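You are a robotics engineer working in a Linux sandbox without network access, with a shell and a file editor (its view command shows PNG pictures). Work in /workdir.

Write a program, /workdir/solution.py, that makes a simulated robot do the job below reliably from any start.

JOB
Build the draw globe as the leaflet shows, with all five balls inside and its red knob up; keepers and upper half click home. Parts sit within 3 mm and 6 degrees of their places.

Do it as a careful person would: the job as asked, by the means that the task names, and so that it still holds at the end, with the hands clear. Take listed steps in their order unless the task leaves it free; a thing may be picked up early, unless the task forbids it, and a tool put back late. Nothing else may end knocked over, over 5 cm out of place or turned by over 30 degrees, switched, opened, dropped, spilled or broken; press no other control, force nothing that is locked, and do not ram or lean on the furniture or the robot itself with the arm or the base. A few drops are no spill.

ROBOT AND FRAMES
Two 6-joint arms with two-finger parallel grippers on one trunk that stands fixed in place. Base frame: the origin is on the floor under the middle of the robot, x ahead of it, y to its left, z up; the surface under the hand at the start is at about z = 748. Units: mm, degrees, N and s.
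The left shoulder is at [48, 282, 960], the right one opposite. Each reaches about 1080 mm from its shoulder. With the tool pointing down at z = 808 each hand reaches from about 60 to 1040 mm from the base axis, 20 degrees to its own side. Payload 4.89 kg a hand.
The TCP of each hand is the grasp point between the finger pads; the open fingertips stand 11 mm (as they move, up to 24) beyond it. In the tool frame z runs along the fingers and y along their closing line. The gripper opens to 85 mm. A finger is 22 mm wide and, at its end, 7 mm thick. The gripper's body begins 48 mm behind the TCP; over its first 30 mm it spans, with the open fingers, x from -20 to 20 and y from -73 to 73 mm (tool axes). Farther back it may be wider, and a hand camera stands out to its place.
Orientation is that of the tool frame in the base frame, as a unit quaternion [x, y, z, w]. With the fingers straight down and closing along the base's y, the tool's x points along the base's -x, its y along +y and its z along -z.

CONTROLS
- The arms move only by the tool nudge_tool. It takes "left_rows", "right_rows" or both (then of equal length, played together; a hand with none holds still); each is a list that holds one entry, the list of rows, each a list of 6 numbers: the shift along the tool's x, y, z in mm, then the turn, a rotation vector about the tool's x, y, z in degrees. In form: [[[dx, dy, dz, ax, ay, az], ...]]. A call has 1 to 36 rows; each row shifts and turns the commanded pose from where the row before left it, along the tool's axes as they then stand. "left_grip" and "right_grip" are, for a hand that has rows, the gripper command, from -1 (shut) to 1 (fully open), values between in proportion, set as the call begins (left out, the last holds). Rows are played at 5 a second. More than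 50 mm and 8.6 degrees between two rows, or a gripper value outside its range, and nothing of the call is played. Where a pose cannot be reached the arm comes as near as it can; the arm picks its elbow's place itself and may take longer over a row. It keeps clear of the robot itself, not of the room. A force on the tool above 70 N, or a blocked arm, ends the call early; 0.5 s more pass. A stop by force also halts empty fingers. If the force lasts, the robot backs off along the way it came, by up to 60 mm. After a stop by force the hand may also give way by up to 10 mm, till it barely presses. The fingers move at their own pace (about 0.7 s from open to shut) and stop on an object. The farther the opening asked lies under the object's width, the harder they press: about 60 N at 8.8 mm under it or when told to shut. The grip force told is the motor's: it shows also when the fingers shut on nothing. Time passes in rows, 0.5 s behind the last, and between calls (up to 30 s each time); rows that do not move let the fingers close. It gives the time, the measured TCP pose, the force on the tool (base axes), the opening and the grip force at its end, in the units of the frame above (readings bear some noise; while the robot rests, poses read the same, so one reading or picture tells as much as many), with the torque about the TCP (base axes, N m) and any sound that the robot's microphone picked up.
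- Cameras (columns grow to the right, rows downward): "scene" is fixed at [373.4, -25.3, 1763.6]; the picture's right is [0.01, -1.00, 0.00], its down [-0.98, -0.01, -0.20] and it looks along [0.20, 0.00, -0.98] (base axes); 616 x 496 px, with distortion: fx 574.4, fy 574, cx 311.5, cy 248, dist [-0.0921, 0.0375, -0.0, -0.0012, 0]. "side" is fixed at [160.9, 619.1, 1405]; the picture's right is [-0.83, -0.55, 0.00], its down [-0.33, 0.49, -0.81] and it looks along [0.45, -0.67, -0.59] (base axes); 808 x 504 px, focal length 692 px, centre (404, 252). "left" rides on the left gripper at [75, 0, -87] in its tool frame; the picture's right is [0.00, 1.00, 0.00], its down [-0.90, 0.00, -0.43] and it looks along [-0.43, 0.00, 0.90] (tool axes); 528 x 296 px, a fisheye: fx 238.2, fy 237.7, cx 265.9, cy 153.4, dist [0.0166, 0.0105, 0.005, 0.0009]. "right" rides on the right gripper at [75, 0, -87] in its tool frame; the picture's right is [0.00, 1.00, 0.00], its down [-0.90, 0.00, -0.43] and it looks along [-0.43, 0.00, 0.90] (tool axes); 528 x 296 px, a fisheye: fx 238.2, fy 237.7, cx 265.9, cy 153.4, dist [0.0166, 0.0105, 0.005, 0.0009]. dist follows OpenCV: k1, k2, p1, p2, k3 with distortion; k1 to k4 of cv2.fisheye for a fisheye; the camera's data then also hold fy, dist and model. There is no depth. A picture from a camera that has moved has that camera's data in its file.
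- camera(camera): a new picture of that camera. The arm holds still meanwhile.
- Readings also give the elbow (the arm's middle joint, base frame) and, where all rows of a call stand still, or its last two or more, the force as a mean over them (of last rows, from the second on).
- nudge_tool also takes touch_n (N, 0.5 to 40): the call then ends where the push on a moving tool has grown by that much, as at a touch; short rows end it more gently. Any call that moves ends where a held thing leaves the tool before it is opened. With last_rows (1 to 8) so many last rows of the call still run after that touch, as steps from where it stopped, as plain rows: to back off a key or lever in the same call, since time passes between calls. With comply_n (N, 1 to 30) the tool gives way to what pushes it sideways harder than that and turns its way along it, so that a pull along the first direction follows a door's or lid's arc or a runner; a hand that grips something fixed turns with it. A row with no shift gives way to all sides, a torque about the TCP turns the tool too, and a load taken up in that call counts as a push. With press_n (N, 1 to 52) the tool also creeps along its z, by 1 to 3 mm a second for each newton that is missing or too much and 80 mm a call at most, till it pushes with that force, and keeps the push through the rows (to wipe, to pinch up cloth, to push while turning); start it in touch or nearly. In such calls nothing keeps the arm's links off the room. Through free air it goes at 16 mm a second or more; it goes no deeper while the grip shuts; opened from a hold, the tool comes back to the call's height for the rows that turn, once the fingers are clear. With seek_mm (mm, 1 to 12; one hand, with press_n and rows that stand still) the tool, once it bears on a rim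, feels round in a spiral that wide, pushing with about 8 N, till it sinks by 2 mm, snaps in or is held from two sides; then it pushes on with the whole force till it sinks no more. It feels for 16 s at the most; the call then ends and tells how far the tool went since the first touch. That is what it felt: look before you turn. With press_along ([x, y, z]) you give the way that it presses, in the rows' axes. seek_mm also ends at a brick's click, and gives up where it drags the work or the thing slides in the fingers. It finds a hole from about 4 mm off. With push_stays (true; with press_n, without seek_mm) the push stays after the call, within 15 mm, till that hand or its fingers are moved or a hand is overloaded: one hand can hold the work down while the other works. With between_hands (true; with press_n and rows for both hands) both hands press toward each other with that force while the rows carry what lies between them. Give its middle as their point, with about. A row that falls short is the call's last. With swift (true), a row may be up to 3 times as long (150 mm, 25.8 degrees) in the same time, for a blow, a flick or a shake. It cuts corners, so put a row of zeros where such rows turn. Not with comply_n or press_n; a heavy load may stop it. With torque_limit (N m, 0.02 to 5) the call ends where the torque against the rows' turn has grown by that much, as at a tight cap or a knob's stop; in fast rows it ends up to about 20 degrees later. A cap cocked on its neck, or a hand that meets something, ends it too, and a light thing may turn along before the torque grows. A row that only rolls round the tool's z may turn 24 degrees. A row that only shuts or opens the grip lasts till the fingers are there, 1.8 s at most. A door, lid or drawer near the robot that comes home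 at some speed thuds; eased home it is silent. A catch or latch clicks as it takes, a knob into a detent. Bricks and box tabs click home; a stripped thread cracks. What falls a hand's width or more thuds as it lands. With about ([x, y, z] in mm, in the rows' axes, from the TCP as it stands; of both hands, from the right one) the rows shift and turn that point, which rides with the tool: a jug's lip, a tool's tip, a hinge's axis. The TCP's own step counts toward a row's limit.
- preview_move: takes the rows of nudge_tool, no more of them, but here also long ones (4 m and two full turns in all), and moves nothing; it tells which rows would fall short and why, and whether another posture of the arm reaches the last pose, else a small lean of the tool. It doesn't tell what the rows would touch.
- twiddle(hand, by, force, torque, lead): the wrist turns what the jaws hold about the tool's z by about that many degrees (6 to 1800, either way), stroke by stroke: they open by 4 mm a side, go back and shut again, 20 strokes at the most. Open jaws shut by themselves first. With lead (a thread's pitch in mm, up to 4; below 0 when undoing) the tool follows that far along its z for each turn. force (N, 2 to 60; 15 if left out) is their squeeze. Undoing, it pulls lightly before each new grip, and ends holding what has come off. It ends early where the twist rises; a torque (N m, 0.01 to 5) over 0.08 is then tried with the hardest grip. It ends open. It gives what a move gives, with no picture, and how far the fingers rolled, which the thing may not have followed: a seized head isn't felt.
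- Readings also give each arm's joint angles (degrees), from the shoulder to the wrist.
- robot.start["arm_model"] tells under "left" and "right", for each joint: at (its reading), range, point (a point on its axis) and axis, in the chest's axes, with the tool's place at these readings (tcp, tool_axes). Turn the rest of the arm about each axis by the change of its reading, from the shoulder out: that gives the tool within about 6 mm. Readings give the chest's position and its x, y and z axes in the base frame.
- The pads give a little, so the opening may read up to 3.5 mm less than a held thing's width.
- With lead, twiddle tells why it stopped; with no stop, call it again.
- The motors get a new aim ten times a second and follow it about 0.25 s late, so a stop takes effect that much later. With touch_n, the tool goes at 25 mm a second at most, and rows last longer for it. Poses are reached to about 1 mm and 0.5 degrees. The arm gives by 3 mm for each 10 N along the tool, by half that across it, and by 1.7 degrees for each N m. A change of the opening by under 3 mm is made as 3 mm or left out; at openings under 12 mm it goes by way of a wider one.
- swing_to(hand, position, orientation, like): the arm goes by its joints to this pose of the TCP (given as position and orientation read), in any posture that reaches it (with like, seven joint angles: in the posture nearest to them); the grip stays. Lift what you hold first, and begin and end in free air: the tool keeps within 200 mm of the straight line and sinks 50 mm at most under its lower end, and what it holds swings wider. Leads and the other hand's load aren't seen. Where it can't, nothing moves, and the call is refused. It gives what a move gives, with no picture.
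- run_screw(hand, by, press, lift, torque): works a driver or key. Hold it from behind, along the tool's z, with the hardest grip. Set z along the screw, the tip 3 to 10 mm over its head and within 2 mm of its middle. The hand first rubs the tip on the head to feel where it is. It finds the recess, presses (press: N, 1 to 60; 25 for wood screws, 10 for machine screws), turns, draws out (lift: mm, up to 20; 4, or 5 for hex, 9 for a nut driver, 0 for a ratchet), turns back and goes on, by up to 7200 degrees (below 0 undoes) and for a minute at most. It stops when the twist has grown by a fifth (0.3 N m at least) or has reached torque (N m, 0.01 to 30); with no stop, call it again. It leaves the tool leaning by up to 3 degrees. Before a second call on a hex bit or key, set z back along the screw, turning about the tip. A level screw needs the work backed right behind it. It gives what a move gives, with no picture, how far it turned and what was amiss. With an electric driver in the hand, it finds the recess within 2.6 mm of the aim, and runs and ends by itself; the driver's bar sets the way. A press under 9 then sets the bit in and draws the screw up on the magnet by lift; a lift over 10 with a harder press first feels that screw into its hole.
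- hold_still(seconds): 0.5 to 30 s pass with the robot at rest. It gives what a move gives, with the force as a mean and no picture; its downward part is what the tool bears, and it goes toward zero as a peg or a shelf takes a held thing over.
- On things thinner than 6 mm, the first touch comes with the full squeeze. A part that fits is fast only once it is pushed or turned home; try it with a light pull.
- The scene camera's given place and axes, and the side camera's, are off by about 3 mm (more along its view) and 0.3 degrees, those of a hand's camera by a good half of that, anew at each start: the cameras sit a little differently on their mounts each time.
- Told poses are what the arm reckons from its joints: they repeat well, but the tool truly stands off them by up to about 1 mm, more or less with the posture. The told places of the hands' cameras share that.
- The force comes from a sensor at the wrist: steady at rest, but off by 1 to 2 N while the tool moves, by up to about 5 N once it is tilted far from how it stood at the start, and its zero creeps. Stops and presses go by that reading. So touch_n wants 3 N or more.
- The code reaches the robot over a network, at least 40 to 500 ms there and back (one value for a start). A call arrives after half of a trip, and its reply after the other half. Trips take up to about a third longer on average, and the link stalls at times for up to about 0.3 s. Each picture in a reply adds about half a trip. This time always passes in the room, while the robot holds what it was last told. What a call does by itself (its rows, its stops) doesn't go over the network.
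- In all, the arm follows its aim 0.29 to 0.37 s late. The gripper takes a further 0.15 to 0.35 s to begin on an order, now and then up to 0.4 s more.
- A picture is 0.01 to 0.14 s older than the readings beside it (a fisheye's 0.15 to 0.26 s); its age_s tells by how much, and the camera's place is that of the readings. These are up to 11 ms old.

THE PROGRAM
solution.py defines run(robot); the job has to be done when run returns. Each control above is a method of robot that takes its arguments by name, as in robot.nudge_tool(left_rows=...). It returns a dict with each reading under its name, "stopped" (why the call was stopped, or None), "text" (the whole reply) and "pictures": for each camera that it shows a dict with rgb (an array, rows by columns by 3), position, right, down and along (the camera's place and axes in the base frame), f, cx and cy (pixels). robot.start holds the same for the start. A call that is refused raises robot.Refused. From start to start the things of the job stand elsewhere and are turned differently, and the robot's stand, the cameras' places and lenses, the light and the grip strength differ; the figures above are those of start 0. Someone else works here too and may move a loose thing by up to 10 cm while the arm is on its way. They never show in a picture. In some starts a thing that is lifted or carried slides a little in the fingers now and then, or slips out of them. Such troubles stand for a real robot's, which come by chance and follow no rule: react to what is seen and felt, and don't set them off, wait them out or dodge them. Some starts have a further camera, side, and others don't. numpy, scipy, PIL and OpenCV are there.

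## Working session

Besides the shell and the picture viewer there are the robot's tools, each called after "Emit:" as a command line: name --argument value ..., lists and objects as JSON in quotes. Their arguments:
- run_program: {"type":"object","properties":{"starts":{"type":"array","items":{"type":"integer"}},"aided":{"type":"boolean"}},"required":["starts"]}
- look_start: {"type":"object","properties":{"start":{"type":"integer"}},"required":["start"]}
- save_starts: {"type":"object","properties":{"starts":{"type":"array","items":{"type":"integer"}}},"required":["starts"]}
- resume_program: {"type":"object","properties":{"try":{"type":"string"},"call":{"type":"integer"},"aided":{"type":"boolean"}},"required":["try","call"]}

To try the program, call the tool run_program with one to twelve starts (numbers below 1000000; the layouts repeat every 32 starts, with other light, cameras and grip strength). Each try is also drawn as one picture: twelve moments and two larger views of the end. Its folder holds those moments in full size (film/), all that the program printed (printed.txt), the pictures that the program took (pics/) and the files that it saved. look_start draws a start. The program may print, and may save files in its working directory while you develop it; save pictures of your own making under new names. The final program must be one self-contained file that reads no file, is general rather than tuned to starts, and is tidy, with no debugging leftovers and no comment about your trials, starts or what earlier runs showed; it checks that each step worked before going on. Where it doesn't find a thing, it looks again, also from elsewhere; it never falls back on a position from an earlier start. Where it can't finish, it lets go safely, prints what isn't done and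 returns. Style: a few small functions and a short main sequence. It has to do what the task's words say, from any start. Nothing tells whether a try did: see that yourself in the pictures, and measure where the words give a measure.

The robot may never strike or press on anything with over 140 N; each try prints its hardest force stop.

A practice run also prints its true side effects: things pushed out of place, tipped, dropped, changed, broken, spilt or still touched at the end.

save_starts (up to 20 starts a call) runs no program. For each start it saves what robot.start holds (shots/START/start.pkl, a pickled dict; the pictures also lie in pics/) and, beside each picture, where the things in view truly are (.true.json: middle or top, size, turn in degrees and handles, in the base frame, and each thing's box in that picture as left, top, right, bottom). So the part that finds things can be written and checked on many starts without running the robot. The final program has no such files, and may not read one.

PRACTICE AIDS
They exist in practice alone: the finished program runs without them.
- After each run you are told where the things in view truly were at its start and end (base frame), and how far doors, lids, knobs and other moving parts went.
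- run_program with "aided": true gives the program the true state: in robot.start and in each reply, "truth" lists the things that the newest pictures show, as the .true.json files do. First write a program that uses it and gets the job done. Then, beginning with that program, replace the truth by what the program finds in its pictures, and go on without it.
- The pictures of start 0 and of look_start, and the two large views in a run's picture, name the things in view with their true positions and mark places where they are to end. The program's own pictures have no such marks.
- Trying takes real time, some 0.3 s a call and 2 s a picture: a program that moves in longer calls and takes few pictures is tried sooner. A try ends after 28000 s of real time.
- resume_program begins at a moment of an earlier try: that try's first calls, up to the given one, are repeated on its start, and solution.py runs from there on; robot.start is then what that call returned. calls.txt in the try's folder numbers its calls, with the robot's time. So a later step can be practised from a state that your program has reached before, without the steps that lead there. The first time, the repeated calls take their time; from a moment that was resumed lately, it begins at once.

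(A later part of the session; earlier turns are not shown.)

```bash
cd /workdir && cat src/h_steps.py
```

```text
# ------------------------------------------------------------------ handling a part

DROP = 6  # a tilted fingertip may touch the ground while the part is still this far above it


def resting_places(cell, part, rest):
    """Poses in which the part could be laid down so turned, the most open ones first."""
    things = cell.things(part) + cell.finished_globe
    drop = carry(rest, part.shape.points)[:, 2].min()
    spots = carry(cell.bench.pose, np.array(list(itertools.product(range(-150, 101, 10), range(-330, 331, 10), (0, 8)))))
    spots = spots[np.abs(distance(cell.supports, spots)) < 0.5]
    openness = np.min([distance(things, spots + height * Z, True) / height for height in (30, 70, 120)], 0)
    openness -= length(spots - part.middle) / 3000
    while openness.max() > 0.3:
        spot = spots[np.argmax(openness)]
        openness[length(spots - spot) < 35] = 0
        for spin in spins(Z, 360 if part.kind is BALLS else 45):
            points = carry(pose(spot - drop * Z) @ spin @ rest, part.shape.points)
            feet = points[points[:, 2] < spot[2] + 0.5]
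            if distance(things, feet - Z).max() < 0 < distance(things, points + Z, True).min():
                yield pose(spot - drop * Z) @ spin @ rest


def choose_grasp(arms, parts, seats, entry, things):
    """The first good grasp on one of the parts, nearer arm first, or else the best there is."""
    grasps = []
    for arm, part in sorted(itertools.product(arms, parts), key=lambda pair: -pair[0].side * pair[1].middle[1]):
        grasps.append(best_grasp(arm, part, seats, entry, [thing for thing in things if thing is not part]))
        if grasps[-1].cost < GOOD:
            break
    return min(grasps, key=lambda grasp: grasp.cost)


def choose_lift(arms, part, things):
    """The best grasp for just lifting the part."""
    return choose_grasp(arms, [part], [pose(160 * Z) @ part.pose], Z, things)


def cheaper(grasp, other):
    """The other grasp if it is clearly the better one."""
    return other if other.cost < grasp.cost - 2 else grasp


def choose_stopover(cell, part, seats, entry, least):
    """A grasp that lays the part down flat where a good grasp can take it on to its seat; none can
    cost less than `least`."""
    things = cell.things(part)
    places = (place for place in itertools.islice(resting_places(cell, part, part.kind.rests[-1]), 120)
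              if choose_grasp(cell.arms, [Part(part.kind, place)], seats, entry, things).cost < GOOD)
    best = Grasp(HOPELESS, None, part, None, None, None)
    while best.cost > max(GOOD, least + 1) and (some := list(itertools.islice(places, 8))):
        best = min(best, choose_grasp(cell.arms, [part], pose(DROP * Z) @ some, Z, things), key=lambda grasp: grasp.cost)
    return best


def open_places(cell, part):
    """Some poses on open ground for the part, turned as it is."""
    return list(itertools.islice(resting_places(cell, part, pose(turn=turn_of(part.pose))), 32))


def choose_seat(cell, arm, seats, entry):
    """The seat that is best to reach with the part as the hand holds it."""
    seats = arm.load.kind.all_ways(seats)
    cost, index = best_seat(arm, seats @ inv(arm.hold), arm.gap, entry, cell.things(arm.load))
    if cost >= HOPELESS:
        raise Trouble('there is no room to put it down as it is held')
    return seats[index]


def clear_of(arm, part, tool, gap):
    """The tool pose drawn back from the part till the fingers are well clear of it."""
    ways = [pose(rise * way_in(tool)) @ tool for rise in range(35, 150, 10)]
    return ways[np.argmax(np.r_[arm.risk(ways[:-1], [part], gap) < 0.03, True])]


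def reach_for(cell, grasp):
    """Brings the open fingers over the part and takes a last picture of it."""
    _, arm, part, grip, width, _ = grasp
    if grasp.cost >= HOPELESS:
        raise Trouble('there is no room to grasp it')
    cell.make_way(arm)
    arm.set_gap(width + PLAY)
    cell.go(arm, clear_of(arm, part, part.pose @ grip, width + PLAY))
    return arm.look()


def close_on(grasp, tool):
    _, arm, part, _, width, _ = grasp
    arm.move(clear_of(arm, part, tool, width + PLAY), settle=0)
    arm.move(tool, 8, touch_n=6)
    if length((arm.tool - tool)[:3, 3]) > 3:
        part.snags.append(tool)
        raise Trouble('the fingers met something')
    arm.set_gap(0)
    if not -4 < arm.gap - width < 2.5:
        part.snags.append(tool)
        raise Trouble('the fingers did not close on it as planned')


def pick_up(cell, grasp, views):
    _, arm, part, grip, _, _ = grasp
    views, others = views + [reach_for(cell, grasp)], cell.things(part)
    refine([part], views, others, part.kind.slack)
    part.settle(cell.supports)
    if not still_there(part, views[-1], others):
        raise Trouble('it was moved')
    close_on(grasp, part.pose @ grip)
    view = arm.look()
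    error = inv(view.tool) @ part.pose @ grip
    part.pose = view.tool @ pose(error[:3, 3] * (1, 0, 1), turn_of(error) * Y) @ inv(grip)
    if part.kind is WHEELS:
        read_roll(part, views + [view])
    arm.load, arm.hold, arm.grasp_view = part, inv(view.tool) @ part.pose, view
    arm.shift(30 * Z)


def hover(arm, seat, entry):
    """The tool pose from which the held part is moved onto the seat."""
    return pose((STANDOFF + SLIDE * entry[2]) * entry) @ seat @ inv(arm.hold)


def shortfall(arm, seat, entry):
    return (arm.load.pose - seat)[:3, 3] @ entry


def lower_onto(arm, seat, entry, beyond):
    """Moves the held part in till it touches; tells whether it did."""
    arm.move(hover(arm, seat, entry), settle=0)
    return not arm.move(pose(-beyond * entry) @ seat @ inv(arm.hold), 4, touch_n=5)


def let_go(arm, part):
    arm.load, gap = None, arm.gap + PLAY
    arm.set_gap(gap)
    arm.move(clear_of(arm, part, arm.tool, gap), 10, touch_n=10)


def lay_down(cell, arm, seat):
    cell.go(arm, hover(arm, seat, Z))
    lower_onto(arm, seat, Z, DROP + 4)
    arm.load.laid_at = arm.load.middle
    let_go(arm, arm.load)


@contextlib.contextmanager
def fingertips_on(cell, arm, part, aside=0):
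    """Sets the shut fingertips on top of the part, and lifts them off again afterwards."""
    points = carry(part.pose, part.shape.points)
    top = points[points[:, 2] > points[:, 2].max() - 2.5].mean(0)
    top = (*top[:2], points[:, 2].max()) + aside * np.ones(3)
    tools = hand_down(top + fingertip(0) * Z) @ spins(Z, 30)
    costs = arm.strain(tools) + 10 * arm.risk(tools, cell.things(part), 0)
    if costs.min() >= HOPELESS:
        raise Trouble('there is no room to touch it')
    arm.set_gap(0)
    cell.go(arm, pose(15 * Z) @ tools[np.argmin(costs)])
    arm.shift(-18 * Z, 2, touch_n=4)
    yield
    arm.shift(25 * Z)
    arm.set_gap(40)


def choose_drag(cell, arm, part):
    """The short way along the ground that best frees a hemmed-in part, and what grasping it would
    cost then."""
    things, best = cell.things(part), (HOPELESS, None)
    points = carry(pose(Z) @ part.pose, part.shape.points)
    for reach, spin in itertools.product((0.3, 0.55, 0.8, 1.05), spins(Z, 45)):
        way = reach * part.kind.size * (cell.bench.pose @ spin)[:3, 0]
        room = distance(things, points + np.linspace(0, way, 5)[:, None], True).min(1)
        if best[0] > GOOD / 2 and room.min() >= min(0, room[0]):
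            cost = choose_lift([arm], Part(part.kind, pose(way) @ part.pose), things).cost
            best = min(best, (cost, way), key=lambda choice: choice[0])
    return best


def drag(cell, arm, part, way):
    """Draws a part along under the fingertips; a ball rolls, and so goes half as far as they do."""
    stroke = 2 * way if part.kind is BALLS else way
    with fingertips_on(cell, arm, part, (way - stroke) / 2):
        arm.press(5, -Z)
        arm.shift(stroke, 2, touch_n=20)
    part.pose = pose(way) @ part.pose


def fetch(cell, parts, seats, entry):
    """Picks up the handiest part and gives the grasp; or, where no good grasp leads to a seat, only
    brings the part to a better place."""
    _, arm, part, *_ = choose_grasp(cell.arms, parts, seats, entry, cell.things())
    views = inspect(cell, arm, part)
    shift, angle = cell.misfit(part)
    if length(shift) < 6 and angle < 10 and part.kind not in CLICKING:
        part.fitted = True
        check_globe(cell, arm)
        return None
    grasp = direct = choose_grasp(cell.arms, [part], seats, entry, cell.things())
    if direct.cost > FAIR:
        lift = choose_lift(cell.arms, part, cell.things()).cost
        cost, way = choose_drag(cell, arm, part) if lift > FAIR else (lift, None)
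        if cost < lift - 3:
            return drag(cell, arm, part, way)
        grasp = cheaper(grasp, choose_stopover(cell, part, seats, entry, lift))
        if grasp.cost > max(FAIR, lift + 2) and length(part.middle - part.laid_at) > 15:
            grasp = cheaper(grasp, choose_grasp(cell.arms, [part], open_places(cell, part), Z, cell.things()))
    pick_up(cell, grasp, views if grasp.arm is arm else inspect(cell, grasp.arm, part))
    return grasp if grasp is direct else lay_down(cell, grasp.arm, grasp.seat)


def recover(cell):
    """Sets down, turned as it is, what a hand still holds, and brings low hands up clear."""
    for arm in cell.arms:
        if arm.load:
            arm.shift(SLIDE * Z, touch_n=15)
            lay_down(cell, arm, choose_seat(cell, arm, open_places(cell, arm.load), Z))
        elif arm.tool[2, 3] < TABLE_HEIGHT + 130 or arm.squeezing:
            arm.set_gap(min(85, arm.gap + PLAY * arm.squeezing))
            arm.shift(50 * way_in(arm.tool), touch_n=15)
```

```bash
cd /workdir && cat src/i_build.py src/f_plan.py
```

```text
# ------------------------------------------------------------------ building

OVERSHOOT = 6  # the loose uprights give way by about this before the wheel slides along the axle
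SHORTFALLS = {UPRIGHTS: 11, LOWER_HALVES: 6, KEEPERS: 5, WHEELS: 5, BALLS: 12, UPPER_HALVES: 4}
FORCES = {UPRIGHTS: [10], KEEPERS: [15, 25], UPPER_HALVES: [25, 40, 52]}


def seats_for(cell, kind):
    """The free places for a part of this kind as the globe stands, and the direction from which it
    comes onto them."""
    base = cell.base.pose
    uprights = [upright.pose for upright in cell.fitted(UPRIGHTS)]
    if kind is UPRIGHTS:
        seats = base @ PLACES[kind]
    elif kind is KEEPERS:
        seats = [upright @ pose(124 * Z) for upright in uprights]
    elif kind is LOWER_HALVES:
        one, other = (carry(upright, 104 * Z) for upright in uprights)
        seats = [pose((one + other) / 2, Z * np.degrees(np.arctan2(*(other - one)[1::-1])))]
    else:
        lower = cell.fitted(LOWER_HALVES)[0].pose
        if kind is WHEELS:
            return [lower @ pose(PLACES[kind][0][0, 3] * X)], lower[:3, 0]
        return [pose(carry(lower, -6 * Z)) if kind is BALLS else lower], Z
    return [seat for seat in seats if all(kind.apart(seat, part.pose)[0] > 30 for part in cell.fitted(kind))], Z


def sighted(cell, view, seat):
    """The seat's pose as this view has it, which cancels the arm's small errors of reckoning."""
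    ghosts = [Thing(part.shape, part.pose) for part in cell.globe]
    refine(ghosts, [view], cell.things(*cell.globe), (1, 1, 0.3, 0.1, 0.1, 0.3), pose(seat[:3, 3]))
    return ghosts[0].pose @ inv(cell.base.pose) @ seat


def slide_in(arm, seat, entry):
    """Moves the held part onto its seat; tells whether it got there. A wheel that misses the axle
    pushes the base off with hardly any force, so the axle has to bear a light push down on it."""
    kind = arm.load.kind
    touched = lower_onto(arm, seat, entry, 2.5 if kind is BALLS else OVERSHOOT)
    if shortfall(arm, seat, entry) > 3.5 and kind not in (WHEELS, BALLS):
        arm.press(10, -entry, seek_mm=3)
    if shortfall(arm, seat, entry) > SHORTFALLS[kind]:
        return False
    if kind is not WHEELS:
        return touched or kind is BALLS
    arm.shift(-min(0, shortfall(arm, seat, entry)) * entry, 2)
    level, borne = arm.tool, not arm.shift(-7 * Z, 1, touch_n=5)
    arm.move(level, 2)
    return borne


def insert(cell, arm):
    """Carries the held part to its seat, lines it up by sight and moves it in; gives that seat."""
    part = arm.load
    for attempt, sideways in enumerate((0, 0) if part.kind is WHEELS else (0, 0, 1, -1)):
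        seats, entry = seats_for(cell, part.kind)
        seat = choose_seat(cell, arm, seats, entry)
        cell.go(arm, hover(arm, seat, entry))
        view = arm.look()
        if part.kind is not BALLS and has_slid(part.shape, arm.hold, arm.grasp_view, view):
            raise Trouble('it slid in the fingers')
        if attempt or edge_share(cell.globe, [view], cell.things()) > 0.3:
            aside = pose(sideways * unit(np.cross(entry, arm.tool[:3, 1])))
            if slide_in(arm, aside @ sighted(cell, view, seat), entry):
                return seat
            arm.shift(STANDOFF * entry, 8)
        check_globe(cell, arm)
    raise Trouble('it does not go in')


def press_home(arm, forces):
    for force in forces:
        if not arm.clicked:
            arm.press(force, -Z)


def search(cell, kind):
    """Looks all round, and then closely, for parts of this kind. Balls that left the fingers over
    the bowl count as inside it once they are not found outside."""
    over_bowl = [part for part in cell.lost if part.kind is BALLS and length(cell.misfit(part)[0][:2]) < 75]
    take_stock(cell, survey(cell), 1140)
    for part in cell.loose(kind):
        with contextlib.suppress(Trouble):
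            if part in cell.parts:
                inspect(cell, cell.nearer_arm(part), part)
    for part in over_bowl[:cell.lacking(BALLS) - len(cell.loose(BALLS))]:
        part.fitted = True
        cell.parts.append(part)
    cell.lost.clear()


def confirm(cell, arm, part):
    """Looks at the globe after work on a part, which counts as loose again if it is not seen there."""
    views = check_globe(cell, arm)
    if part.kind not in CLICKING and likeness(part, views, cell.things()) < SURE:
        part.fitted = False
        raise Trouble('it is not seen in its place')


def fit_one(cell, kind):
    """Fetches one part of this kind and fits it; tells whether that kind is complete."""
    if not cell.loose(kind):
        search(cell, kind)
    elif grasp := fetch(cell, cell.loose(kind), *seats_for(cell, kind)):
        arm, part = grasp.arm, grasp.part
        arm.clicked = False
        seat = insert(cell, arm)
        press_home(arm, FORCES.get(kind, []))
        let_go(arm, part)
        part.fitted, part.doubt, part.pose = True, 1, seat
        if kind in CLICKING and not arm.clicked:
            with fingertips_on(cell, arm, part):
                press_home(arm, (30, 42, 52))
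        if kind is not BALLS:
            confirm(cell, arm, part)
        elif not cell.lacking(kind):
            cell.lose(part)
        if kind in CLICKING and not arm.clicked:
            part.fitted = False
            raise Trouble('it did not click')
    return not cell.lacking(kind)


def make_room(cell):
    """Moves aside a small part that would be hard to grasp beside the globe; tells if there is none."""
    for part in cell.loose(KEEPERS) + cell.loose(WHEELS) + cell.loose(BALLS):
        if cell.base.distance(part.middle[None]) < 40:
            now, later = (choose_lift(cell.arms, part, cell.things() + more).cost for more in ([], cell.finished_globe))
            if later > max(GOOD, now + 3):
                if grasp := fetch(cell, [part], open_places(cell, part), Z):
                    lay_down(cell, grasp.arm, grasp.seat)
                return False
    return True


def lead(cell, part, shifts):
    """Takes hold of a fitted part, leads it slowly through small shifts, and looks at the result."""
    grasp = choose_lift(cell.arms, part, cell.things())
    close_on(grasp, sighted(cell, reach_for(cell, grasp), part.pose) @ grasp.grip)
    for shift in shifts:
        grasp.arm.shift(shift, 0.4)
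    let_go(grasp.arm, part)
    confirm(cell, grasp.arm, part)


def true_up(cell):
    """Centres the globe or the wheel along the axle; tells if all was in place. Lifting the axle a
    little lets a leaning upright stand up again."""
    axle = cell.base.pose[:3, 0]
    off = {part: cell.misfit(part)[0][0] for part in cell.globe[1:]}
    for half in cell.fitted(UPPER_HALVES) or cell.fitted(LOWER_HALVES):
        astray = [wheel for wheel in cell.fitted(WHEELS) if abs(off[wheel] - off[half] / 2) > 1.5]
        worst = max(abs(off[part]) for part in off if part.kind is not WHEELS)
        if worst > 2.1 or any(abs(off[half]) > abs(off[wheel]) for wheel in astray):
            lead(cell, half, [-off[half] * axle, 2.4 * Z, -2.4 * Z])
            return False
        for wheel in astray:
            past = OVERSHOOT * np.sign(off[wheel]) * axle
            lead(cell, wheel, [-off[wheel] * axle - past, past])
            return False
    return True


def repeat(cell, name, times, step, *arguments):
    """Runs a step till it tells that nothing is left for it to do; tells whether that came about."""
    for _ in range(times):
        try:
            recover(cell)
            if step(cell, *arguments):
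                return True
        except Trouble as trouble:
            print(f'{name}: {trouble}')
    return False


def prepare(cell):
    views = find_bench(cell) + survey(cell)
    find_base(cell, views)
    take_stock(cell, views)
    return True


def build(cell):
    """Takes the leaflet's steps in turn, going back to one that has come undone."""
    for _ in range(len(PLACES) + 2):
        repeat(cell, 'making room', 4, make_room)
        kind = next(filter(cell.lacking, PLACES), None)
        if not kind or not repeat(cell, kind.name, cell.lacking(kind) + 10, fit_one, kind):
            return
        repeat(cell, 'truing up', 3, true_up)


def stand_clear(cell):
    with contextlib.suppress(Trouble):
        recover(cell)
    for arm in cell.arms:
        with contextlib.suppress(Trouble):
            if arm.load:
                arm.shift((TABLE_HEIGHT - arm.tool[2, 3]) * Z, 5, touch_n=5)
                let_go(arm, arm.load)
            cell.park(arm)


def faults(cell):
    """What is not done."""
    found = [f'{kind.name} not fitted ({cell.lacking(kind)})' for kind in PLACES if cell.lacking(kind)]
    for part in cell.globe[1:]:
        shift, angle = cell.misfit(part)
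        if length(shift) > 3 or angle > 6:
            found.append(f'{part.kind.name} {length(shift):.0f} mm and {angle:.0f} degrees off its place')
    return found


def run(robot):
    cell = Cell(robot)
    if repeat(cell, 'looking round', 2, prepare):
        build(cell)
    stand_clear(cell)
    print('Not done: ' + '; '.join(faults(cell)) if faults(cell) else 'The draw globe is built.')


# ------------------------------------------------------------------ choosing a grasp

Grasp = collections.namedtuple('Grasp', 'cost arm part grip width seat')
PLAY = 10
STANDOFF = 32
GOOD, FAIR, HOPELESS = 8, 11, 22


def way_in(tool):
    """Upward, as nearly as the space between the pads allows."""
    return unit(Z - tool[:3, 1] * tool[2, 1])


def awkwardness(arm, tools):
    """The arm's strain at the tool poses, which it must also be able to reach from well above."""
    flat = tools.reshape(-1, 4, 4)
    above = flat.copy()
    above[:, 2, 3] = (flat[:, 2, 3] + 60).clip(TABLE_HEIGHT + 240)
    return np.maximum(arm.strain(flat), arm.strain(above)).reshape(tools.shape[:-2])


def best_seat(arm, places, width, entry, things, limit=HOPELESS):
    """Of the tool poses at which a held part could be let go: the least cost, and which it is."""
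    strains, best = awkwardness(arm, places), (np.inf, 0)
    least = strains + 10 * arm.risk(places, things, width + PLAY, 3)
    for tried, index in enumerate(np.argsort(least)):
        if least[index] >= min(limit, best[0] - 0.5 * tried):
            break
        way = [pose(offset) @ places[index] for offset in
               (0 * Z, STANDOFF / 2 * entry, STANDOFF * entry, STANDOFF * entry + 40 * Z, 30 * way_in(places[index]))]
        risk = max(arm.risk(way[:4], things, width).max(), arm.risk(way[::4], things, width + PLAY).max())
        best = min(best, (strains[index] + 10 * risk, index))
    return best


def best_grasp(arm, part, seats, entry, things):
    """The safest grip that takes the part from where it lies to one of the seats."""
    grips, widths, contacts = part.kind.grips
    seats = part.kind.all_ways(seats)
    picks, places = part.pose @ grips, seats @ grips[:, None]
    at_part = awkwardness(arm, picks) + 4 * (1 - contacts)
    for snag in part.snags:
        at_part += 5 * (length((picks - snag)[:, :3, 3]) + 20 * length((picks - snag)[:, :3, 2]) < 8)
    least = at_part + awkwardness(arm, places).min(1)
    for width in set(widths):
        some = (widths == width) & (least < HOPELESS)
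        least[some] += 10 * arm.risk(picks[some], things, width + PLAY, 3)
    best = Grasp(HOPELESS, arm, part, None, None, None)
    for tried, i in enumerate(np.argsort(least)[:200]):
        if least[i] >= best.cost - 0.02 * tried * (best.grip is not None):
            break
        descent = [pose(way_in(picks[i]) * rise) @ picks[i] for rise in (0, 10, 25, 50)]
        cost = at_part[i] + 10 * max(arm.risk(descent, things, widths[i] + PLAY).max(),
                                     arm.risk([picks[i], pose(25 * Z) @ picks[i]], things, widths[i]).max())
        more, j = best_seat(arm, places[i], widths[i], entry, things, best.cost - cost)
        if cost + more < best.cost:
            best = Grasp(cost + more, arm, part, grips[i], widths[i], seats[j])
    return best
```

```bash
cd /workdir && cat src/g_cell.py src/e_arm.py
```

```text
# ------------------------------------------------------------------ keeping track of the scene

SURVEY = [(-30, 280, 90), (-30, 90, 90), (60, 60, 15), (60, 250, 15),
          (-90, 250, -15), (-90, 60, -15), (-30, 200, -90), (-30, 40, -90)]


def hand_down(at, yaw=0, tilt=0):
    return pose(at, yaw * Z) @ DOWN @ turned(Y, tilt)


def gaze(point, reach, yaw, tilt):
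    """The tool pose that puts the point in the middle of its camera's picture."""
    return hand_down(point, yaw, tilt) @ pose(turn=turn_of(CAMERA_MOUNT)) @ pose(-reach * Z) @ inv(CAMERA_MOUNT)


class Cell:
    """The two arms, and what is known to stand before them."""

    def __init__(self, robot):
        self.arms = Arm(robot, 'left'), Arm(robot, 'right')
        self.table = Thing(TABLE, pose((450, 0, TABLE_HEIGHT)))
        self.bench = self.base = None
        self.around, self.parts, self.lost = [], [], []
        self.survey_spins = itertools.cycle((0, 12, -12))

    def loose(self, kind):
        return [part for part in self.parts if part.kind is kind and not part.fitted]

    def fitted(self, kind):
        return [part for part in self.parts if part.kind is kind and part.fitted]

    def lacking(self, kind):
        return len(PLACES[kind]) - len(self.fitted(kind))

    def lose(self, part):
        """Counts a part as missing until a search tells where it is."""
        self.parts.remove(part)
        self.lost.append(part)

    def place_of(self, part):
        return min(PLACES[part.kind], key=lambda place: part.kind.apart(part.pose, self.base.pose @ place)[0])

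    def misfit(self, part):
        """The shift, in the base's axes, and the angle by which a part is off its place."""
        here, place = inv(self.base.pose) @ part.pose, self.place_of(part)
        return Thing(part.shape, here).middle - Thing(part.shape, place).middle, part.kind.apart(here, place)[1]

    @property
    def finished_globe(self):
        return [Thing(kind.shape, self.base.pose @ place) for kind in PLACES for place in PLACES[kind][:2]]

    @property
    def globe(self):
        """The base and the parts that are built onto it."""
        return [part for part in self.parts if part.fitted and part.kind is not BALLS]

    @property
    def supports(self):
        trays = [thing for thing in self.around if thing.shape is OTHER_TRAY]
        return [thing for thing in (self.table, self.bench, *trays, *self.globe) if thing]

    @property
    def overhead(self):
        """The layer in which a loose part might stand unseen."""
        height = 100 if len(self.fitted(UPRIGHTS)) == 2 else 140
        return Thing(Shape([box(4000, 4000, (0, height))]), pose(TABLE_HEIGHT * Z), 3)

    def things(self, *but):
        loose = [part for part in self.parts if not part.fitted]
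        return [thing for thing in dict.fromkeys(self.supports + self.around + loose) if thing not in but]

    def evidence(self, views, region, step, *but):
        backdrop = [thing for thing in self.things(self.table, *but) if thing.shape is not SHIRTS]
        return Evidence(views, region, step, [thing for thing in self.supports if thing not in but], backdrop)

    def go(self, arm, goal):
        if not arm.play(arm.route(goal, self.things(arm.load), self.overhead)):
            arm.play([])
            raise Trouble(f'the {arm.name} arm was stopped on its way')

    def park(self, arm):
        goal = hand_down((480, 560 * arm.side, 1120))
        if length(arm.tool[:3, 3] - goal[:3, 3]) > 20:
            self.go(arm, goal)

    def nearer_arm(self, part):
        return self.arms[int(part.middle[1] < 0)]

    def make_way(self, arm):
        self.park(self.arms[self.arms[0] is arm])

    def look_at(self, arm, point, yaws, reach=240, at=()):
        """Pictures of a point from about these directions, taken with the hand overhead."""
        self.make_way(arm)
        spin, tilt, back = np.array(list(itertools.product(range(-90, 91, 15), (0, -15, 15), (0, 30, 60, 100)))).T
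        things, views = self.things(arm.load), []
        for yaw in yaws:
            tools = np.array([gaze(point, *choice) for choice in zip(reach + back, yaw + spin, tilt)])
            rays = point + np.linspace(0.12, 0.9, 25)[:, None, None] * ((tools @ CAMERA_MOUNT)[:, :3, 3] - point)
            hidden = (distance(self.things(arm.load, *at), rays) < 6).any(0)
            cost = (spin / 45) ** 2 + np.abs(tilt) / 30 + back / 60 + 2 * hidden + arm.strain(tools)
            self.go(arm, tools[np.argmin(cost + 30 * arm.risk(tools, things + [self.overhead]))])
            views.append(arm.look())
        return views


def find_bench(cell):
    """Looks down from high up until the trays are found, and sets out what stands by them."""
    views = []
    for ahead in 560, 700, 450:
        for arm in cell.arms:
            arm.shift((1100 - arm.tool[2, 3]) * Z, 40, gap=85)
            arm.move(hand_down((ahead, 260 * arm.side, 1100)), 40)
            views.append(arm.look())
        region = box((300, 1050), 1300, (TABLE_HEIGHT - 8, TABLE_HEIGHT + 32))
        bench, like = cell.evidence(views, region, 4).find(BENCHES, [], 4)
        if like > LIKELY:
            cell.bench, cell.table.pose, bench.doubt = bench, bench.pose, 1
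            leaflets = [Thing(LEAFLET, bench.pose @ pose(y * Y), 4) for y in range(-81, 82, 3)]
            cell.around = [Thing(SHIRTS, bench.pose, 4), Thing(OTHER_KIT, bench.pose, 3), Thing(OTHER_TRAY, bench.pose),
                           max(leaflets, key=lambda leaflet: edge_share([leaflet], views))]
            return views
    raise Trouble('the bench with the kit was not found')


def survey(cell):
    """Pictures of the whole bench, from slightly other places each time."""
    views, spin = [], next(cell.survey_spins)
    for arm in cell.arms:
        side = arm.side * np.sign(cell.bench.pose[1, 1])
        for x, y, yaw in SURVEY:
            point = carry(cell.bench.pose, x * X + y * side * Y)
            views += cell.look_at(arm, point, [yaw * arm.side + spin], 300)
    return views


def plate_side(base, views, things):
    """Above 0 if the brass name plate is on the base's -y face, below 0 if on the other."""
    lead = 0
    for side in -1, 1:
        face = base.pose @ pose(55 * side * Y)
        facing = [view for view in views if side * unit(carry(inv(face), view.camera[:3, 3]))[1] > 0.25]
        plate, blank = (colour_at(carry(base.pose, np.array([(x, 55.3 * side, z) for x in xs for z in (9, 12, 15)])),
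                                  WOOD, facing, things) for xs in (range(-40, 41, 4), (-85, -75, -65, 65, 75, 85)))
        if len(plate) > 40 and len(blank) > 8:
            lead -= side * (np.mean(plate) - np.mean(blank) - 0.3)
    return lead


def find_base(cell, views):
    """Finds the base and which way it faces, and tunes both cameras on it and on the trays."""
    for _ in range(3):
        base, like = cell.evidence(views, box((-210, 170), 600, (-8, 32), cell.bench.pose), 4).find(BASES, [], 3)
        lead = plate_side(base, views, [base, *cell.things()])
        if like > LIKELY and abs(lead) > 0.15:
            break
        views += survey(cell)
    else:
        raise Trouble('the base, or its name plate, was not found')
    base.pose, base.fitted, base.doubt = base.pose @ turned(Z, 180 * (lead < 0)), True, 1
    cell.base, cell.parts = base, [base]
    refine([cell.bench], views, [base], SLIDING)
    for arm in cell.arms:
        calibrate(arm, [view for view in views if view.arm is arm], [cell.bench, base])
    refine([base], views, [], SLIDING)


def read_turn(cell, part, views):
    """Settles the turn of a round part, which its outline hardly tells."""
    if part.kind is WHEELS:
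        read_roll(part, views)
    if part.kind is BALLS:
        part.pose = pose(part.middle, turn_of(cell.bench.pose))
    if part.kind is LOWER_HALVES:
        scan(part, [part.pose @ turned(Z, angle) for angle in np.arange(0, 180, 1.5)], views, cell.things(part))
        refine([part], views, cell.things(part), SLIDING)


def take_stock(cell, views, width=840):
    """Finds all the loose parts afresh, the large ones first."""
    cell.parts = [part for part in cell.parts if part.fitted]
    evidence = cell.evidence(views, box((-216, 220), width, (-7.5, 135), cell.bench.pose), 3)
    for kind in UPPER_HALVES, LOWER_HALVES, UPRIGHTS, WHEELS, KEEPERS, BALLS:
        for _ in range(cell.lacking(kind)):
            part, like = evidence.find(kind, cell.things())
            if like > LIKELY / 2:
                read_turn(cell, part, nearest_views(views, part.middle))
                cell.parts.append(part)
                evidence.explain([part])


def relocate(cell, part, views):
    """Fits a loose part to new views, searching round its place if need be; gives its likeness."""
    others = cell.things(part)
    refine([part], views, others, part.kind.slack)
    part.settle(cell.supports)
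    like = np.nan_to_num(likeness(part, views, others))
    size = part.kind.size
    for reach, step, enough in (size + 130, 3, SURE if part.snags else LIKELY), (size + 15, 1 + size / 40, SURE):
        if like > enough:
            continue
        region = box(2 * reach, 2 * reach, (-7.5, min(150, part.middle[2] - TABLE_HEIGHT + reach)),
                     pose((*part.middle[:2], TABLE_HEIGHT)))
        found, found_like = cell.evidence(views, region, step, part).find(part.kind, others)
        if found_like > max(like, LIKELY / 2):
            part.pose, like = found.pose, found_like
    read_turn(cell, part, views)
    return like


def inspect(cell, arm, part):
    """Looks closely at a loose part and checks on its neighbours, any of which may have been moved."""
    expected = part.pose
    for _ in range(3):
        point = part.middle
        views = cell.look_at(arm, point, (100 * arm.side, 0, -100 * arm.side), at=[part])
        for other in [other for other in cell.parts if not other.fitted and other is not part]:
            if length(other.middle - point) < 170 and likeness(other, views, cell.things()) < LIKELY:
                if relocate(cell, other, views) < LIKELY:
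                    cell.parts.remove(other)
        if relocate(cell, part, views) < LIKELY and length(part.middle - point) < 25:
            break
        if length(part.middle - point) < 25:
            return views
    part.pose = expected
    cell.lose(part)
    raise Trouble('it is not where it was')


def follow_base(cell, views):
    """Fits the base to new views and takes the globe along; tells whether it was still about there."""
    base, before, others = cell.base, cell.base.pose, cell.things(cell.base)
    scan(base, [before @ pose(shift * X) for shift in range(-20, 21)], views, others)
    refine([base], views, others, SLIDING)
    like = np.nan_to_num(likeness(base, views, others))
    if like < SURE:
        evidence = cell.evidence(views, box(460, 400, (-8, 32), before), 4, *cell.globe)
        found, found_like = evidence.find(BASES, cell.things(*cell.globe), 3)
        better = found_like > max(LIKELY, like)
        base.pose = found.pose @ turned(Z, 180 * (found.pose[:3, 0] @ before[:3, 0] < 0)) if better else before
    for part in cell.globe[1:]:
        part.pose = base.pose @ inv(before) @ part.pose
    return like >= SURE


def check_globe(cell, arm):
    """Looks at the globe as it stands, finds it again if it was moved, and fits its parts anew."""
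    for _ in range(3):
        point = carry(cell.base.pose, 40 * Z * min(2, len(cell.globe) - 1))
        views = cell.look_at(arm, point, (70 * arm.side, -70 * arm.side), 260, cell.globe)
        if follow_base(cell, views):
            break
    for part in cell.globe[1:]:
        place, others = cell.base.pose @ cell.place_of(part), cell.things(part)
        plays = [turned(Y, way / 2) if part.kind is UPRIGHTS else pose(way * X)
                 for way in range(-6, 17 if part.kind is WHEELS else 7)]
        scan(part, place @ plays, views, others)
        refine([part], views, others, (1, 1, FIXED, 0.5, 1, 0.5), pose(part.pose[:3, 3], turn_of(place)))
    return views


# ------------------------------------------------------------------ the arms

SLIDE = 25  # how far a carried part may sink in the fingers unnoticed


class Trouble(Exception):
    """A step that did not go as planned."""


def blend(start, goal, spin, step):
    """Poses on the straight way to `goal`, going round by `spin` degrees about the tool's z."""
    swing = turn_of(inv(start) @ goal @ turned(Z, -spin))
    shift = goal[:3, 3] - start[:3, 3]
    count = int(max(length(shift) / step, (length(swing) + abs(spin)) / 7.5)) + 1
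    return [pose(t * shift) @ start @ pose(turn=t * swing) @ turned(Z, t * spin)
            for t in np.arange(1, count + 1) / count]


def straightened(tool):
    """The tool pose swung the short way till its fingers point down."""
    swing = np.degrees(np.arccos(-tool[2, 2].clip(-1, 1))) * unit(np.cross(Z, -tool[2, :3]))
    return tool @ pose(turn=swing)


class Arm:
    """One arm: where it can reach, what room it takes up, and its calls to the robot."""

    def __init__(self, robot, name):
        self.robot, self.name = robot, name
        self.side = 1 if name == 'left' else -1
        self.mount, self.offset, self.bias = CAMERA_MOUNT, np.zeros(3), np.zeros(3)
        self.reading, self.clicked = robot.start, False
        self.load = self.hold = self.grasp_view = None
        self.tool = self.measured

        model = robot.start['arm_model'][name]
        points, sideways = np.array(model['point']), np.array(model['axis'][1])
        in_plane = points - np.outer(points @ sideways, sideways)
        self.shoulder = points[0] + robot.start['chest position']
        self.offsets = (points[[3, 4, 5]] - points[0]) @ sideways
        self.upper_arm, self.forearm = length(in_plane[3] - in_plane[1]), length(in_plane[4] - in_plane[3])
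        self.hand = abs((points[5] - model['tcp']) @ model['axis'][6])
        self.wrist = length(np.cross(points[5] - model['tcp'], model['axis'][6]))

    @property
    def gap(self):
        return self.reading[f'{self.name}_finger_gap']

    @property
    def squeezing(self):
        return self.reading[f'{self.name}_gripper_force'] > 10

    @property
    def measured(self):
        turn = Rotation.from_quat(self.reading[f'{self.name}_orientation']).as_rotvec(degrees=True)
        return pose(self.reading[f'{self.name}_position'] + self.offset + self.bias, turn)

    def look(self):
        """Takes a picture; its place also tells the tool's pose more finely than the readings do."""
        view = View(self.robot.camera(camera=self.name)['pictures'][self.name], self)
        self.bias = self.bias + 0.5 * (view.tool[:3, 3] - self.measured[:3, 3])
        self.follow(view.tool)
        return view

    def follow(self, tool):
        self.tool = tool
        if self.load:
            self.load.pose = tool @ self.hold

    def posture(self, tools):
        """For tool poses: how far out of reach (below 0 if within), the last joint's angle, and the
        joints' places."""
        axis, centre = tools[:, :3, 2], tools[:, :3, 3] - self.hand * tools[:, :3, 2]
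        out = centre - self.shoulder
        radius = np.maximum(length(out[:, :2]), 140)
        heading = np.arctan2(out[:, 1], out[:, 0]) - np.arcsin(self.offsets[2] / radius)
        ahead = np.outer(np.cos(heading), X) + np.outer(np.sin(heading), Y)
        sideways = np.cross(Z, ahead)
        link = np.cross(axis, sideways)
        slant, link = length(link), unit(link)
        twist = np.degrees(np.arctan2((np.cross(link, -tools[:, :3, 0]) * axis).sum(1),
                                      (link * -tools[:, :3, 0]).sum(1)))
        wrist = centre - self.wrist * link
        reach = wrist - self.offsets[2] * sideways - self.shoulder
        span = length(reach)
        along = (self.upper_arm ** 2 - self.forearm ** 2 + span ** 2) / (2 * span)
        rise = np.sqrt((self.upper_arm ** 2 - along ** 2).clip(0))
        elbow = self.shoulder + along[:, None] * unit(reach) + rise[:, None] * np.cross(unit(reach), sideways)
        excess = np.max([span / (self.upper_arm + self.forearm) - 0.975, 1 - span / 240, 1 - radius / 260,
                         np.abs(twist) / 165 - 1, 0.3 - slant, -0.2 - (link * ahead).sum(1)], 0)
        chain = [elbow + self.offsets[0] * sideways, self.shoulder + reach + self.offsets[1] * sideways,
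                 wrist, centre, centre + 65 * axis]
        return excess, twist, np.stack(chain, 1)

    def strain(self, tools):
        """How awkward tool poses are: far tilted, far twisted or out of reach."""
        excess, twist, _ = self.posture(tools)
        tilt = np.degrees(np.arccos(-tools[:, 2, 2].clip(-1, 1)))
        strain = (tilt / 45) ** 2 / 2 + (tilt / 60) ** 6 + (twist / 155) ** 8
        return np.where((excess < 0) & (tilt < 85), strain, np.inf)

    def risk(self, tools, things, gap=None, coarseness=1):
        """For each tool pose: 0 with arm, hand and load far from the things, 1 at a touch."""
        tools = np.reshape(tools, (-1, 4, 4))
        excess, _, chain = self.posture(tools)
        shares = np.linspace(0, 1, 5)[:, None, None, None]
        links = chain[:, :-1] * shares + chain[:, 1:] * (1 - shares)
        points = gripper_points(round(self.gap if gap is None else gap), coarseness)
        if self.load and gap is None:
            points = np.vstack([points, np.pad(carry(self.hold, self.load.shape.points), ((0, 0), (0, 1)))])
        placed = points[:, :3] @ tools[:, :3, :3].transpose(0, 2, 1) + tools[:, None, :3, 3]
        total = 40 * excess.clip(0)
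        for thing in things:
            room = (thing.distance(links, True, reach=110) - 70).min((0, 2))
            near = thing.distance(placed[:, ::len(points) // 35], reach=-np.inf).min(1) < 70
            room[near] = np.minimum(room[near], (thing.distance(placed[near], True) - points[:, 3]).min(1))
            total += np.where(room > 0, np.exp(-room.clip(0) / thing.doubt), 1 - room)
        return total

    def way(self, start, goal, step):
        twists = self.posture(np.array([start, goal]))[1]
        return blend(start, goal, twists[1] - twists[0], step)

    def play(self, tools, settle=2, gap=None, **options):
        """Runs through the poses; tells whether it got through without being stopped."""
        steps = [inv(a) @ b for a, b in zip([self.tool, *tools], tools)]
        rows = [[*map(float, step[:3, 3]), *map(float, turn_of(step))] for step in steps] + [[0.0] * 6] * settle
        if gap is not None:
            options[f'{self.name}_grip'] = float(np.clip(gap / 42.5 - 1, -1, 1))
        for first in range(0, len(rows), 36):
            try:
                self.reading = self.robot.nudge_tool(**{f'{self.name}_rows': [rows[first:first + 36]]}, **options)
            except self.robot.Refused as refusal:
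                self.follow(self.measured)
                raise Trouble(f'a move was refused: {refusal}') from refusal
            self.clicked |= 'snap' in str(self.reading.get('heard'))
            if self.reading['stopped']:
                break
        goal = [self.tool, *tools][-1]
        error = inv(goal) @ self.measured
        astray = max(length(error[:3, 3]), length(turn_of(error))) > 1.5
        self.follow(self.measured if astray or self.reading['stopped'] or 'press_n' in options else goal)
        if self.load and self.gap < 4:
            part, self.load = self.load, None
            part.pose = pose((*part.middle[:2], TABLE_HEIGHT + 10))
            raise Trouble('it slipped out of the fingers')
        return not self.reading['stopped']

    def move(self, goal, step=30, **options):
        return self.play(self.way(self.tool, goal, step), **options)

    def shift(self, offset, step=15, **options):
        return self.move(pose(offset) @ self.tool, step, **options)

    def set_gap(self, gap):
        self.play([], settle=1, gap=gap)

    def press(self, force, direction, **options):
        self.play([], settle=6, press_n=force, press_along=(direction @ self.tool[:3, :3]).tolist(), **options)

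    def route(self, goal, things, overhead):
        """A way to `goal` clear of the things: straight if short, else up, across and down."""
        far = length((goal - self.tool)[:3, 3]) > 130
        allowed = 0.05 + 1.2 * self.risk([self.tool, goal], things).max()
        best, heights = (allowed + 0.7, None), np.arange(min(self.tool[2, 3], goal[2, 3]), 1200, 25)
        for upright, height in itertools.product((False, True), heights):
            raised = [pose(Z * max(0, height - end[2, 3])) @ end for end in (self.tool, goal)]
            across = [straightened(end) for end in raised] if upright else raised
            corners = [self.tool, raised[0], *across, raised[1], goal]
            legs = [leg for leg in zip(corners, corners[1:]) if not np.allclose(*leg)] or [(goal, goal)]
            crossing = np.array([across[0], *self.way(*across, 20)])
            risk = far * self.risk(crossing, [overhead], coarseness=3).max()
            if self.load and risk < best[0]:
                risk += min(0.3, self.risk(pose(-SLIDE * Z) @ crossing, things, coarseness=3).max())
            if risk < best[0]:
                risk += self.risk([tool for leg in legs for tool in self.way(*leg, 12)], things).max()
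            if risk < best[0]:
                best = risk, [tool for leg in legs for tool in (*self.way(*leg, 20 if self.load else 40), leg[1])][:-1]
            if risk < allowed:
                break
        if best[1] is None:
            raise Trouble(f'the {self.name} arm has no clear way')
        return best[1]
```

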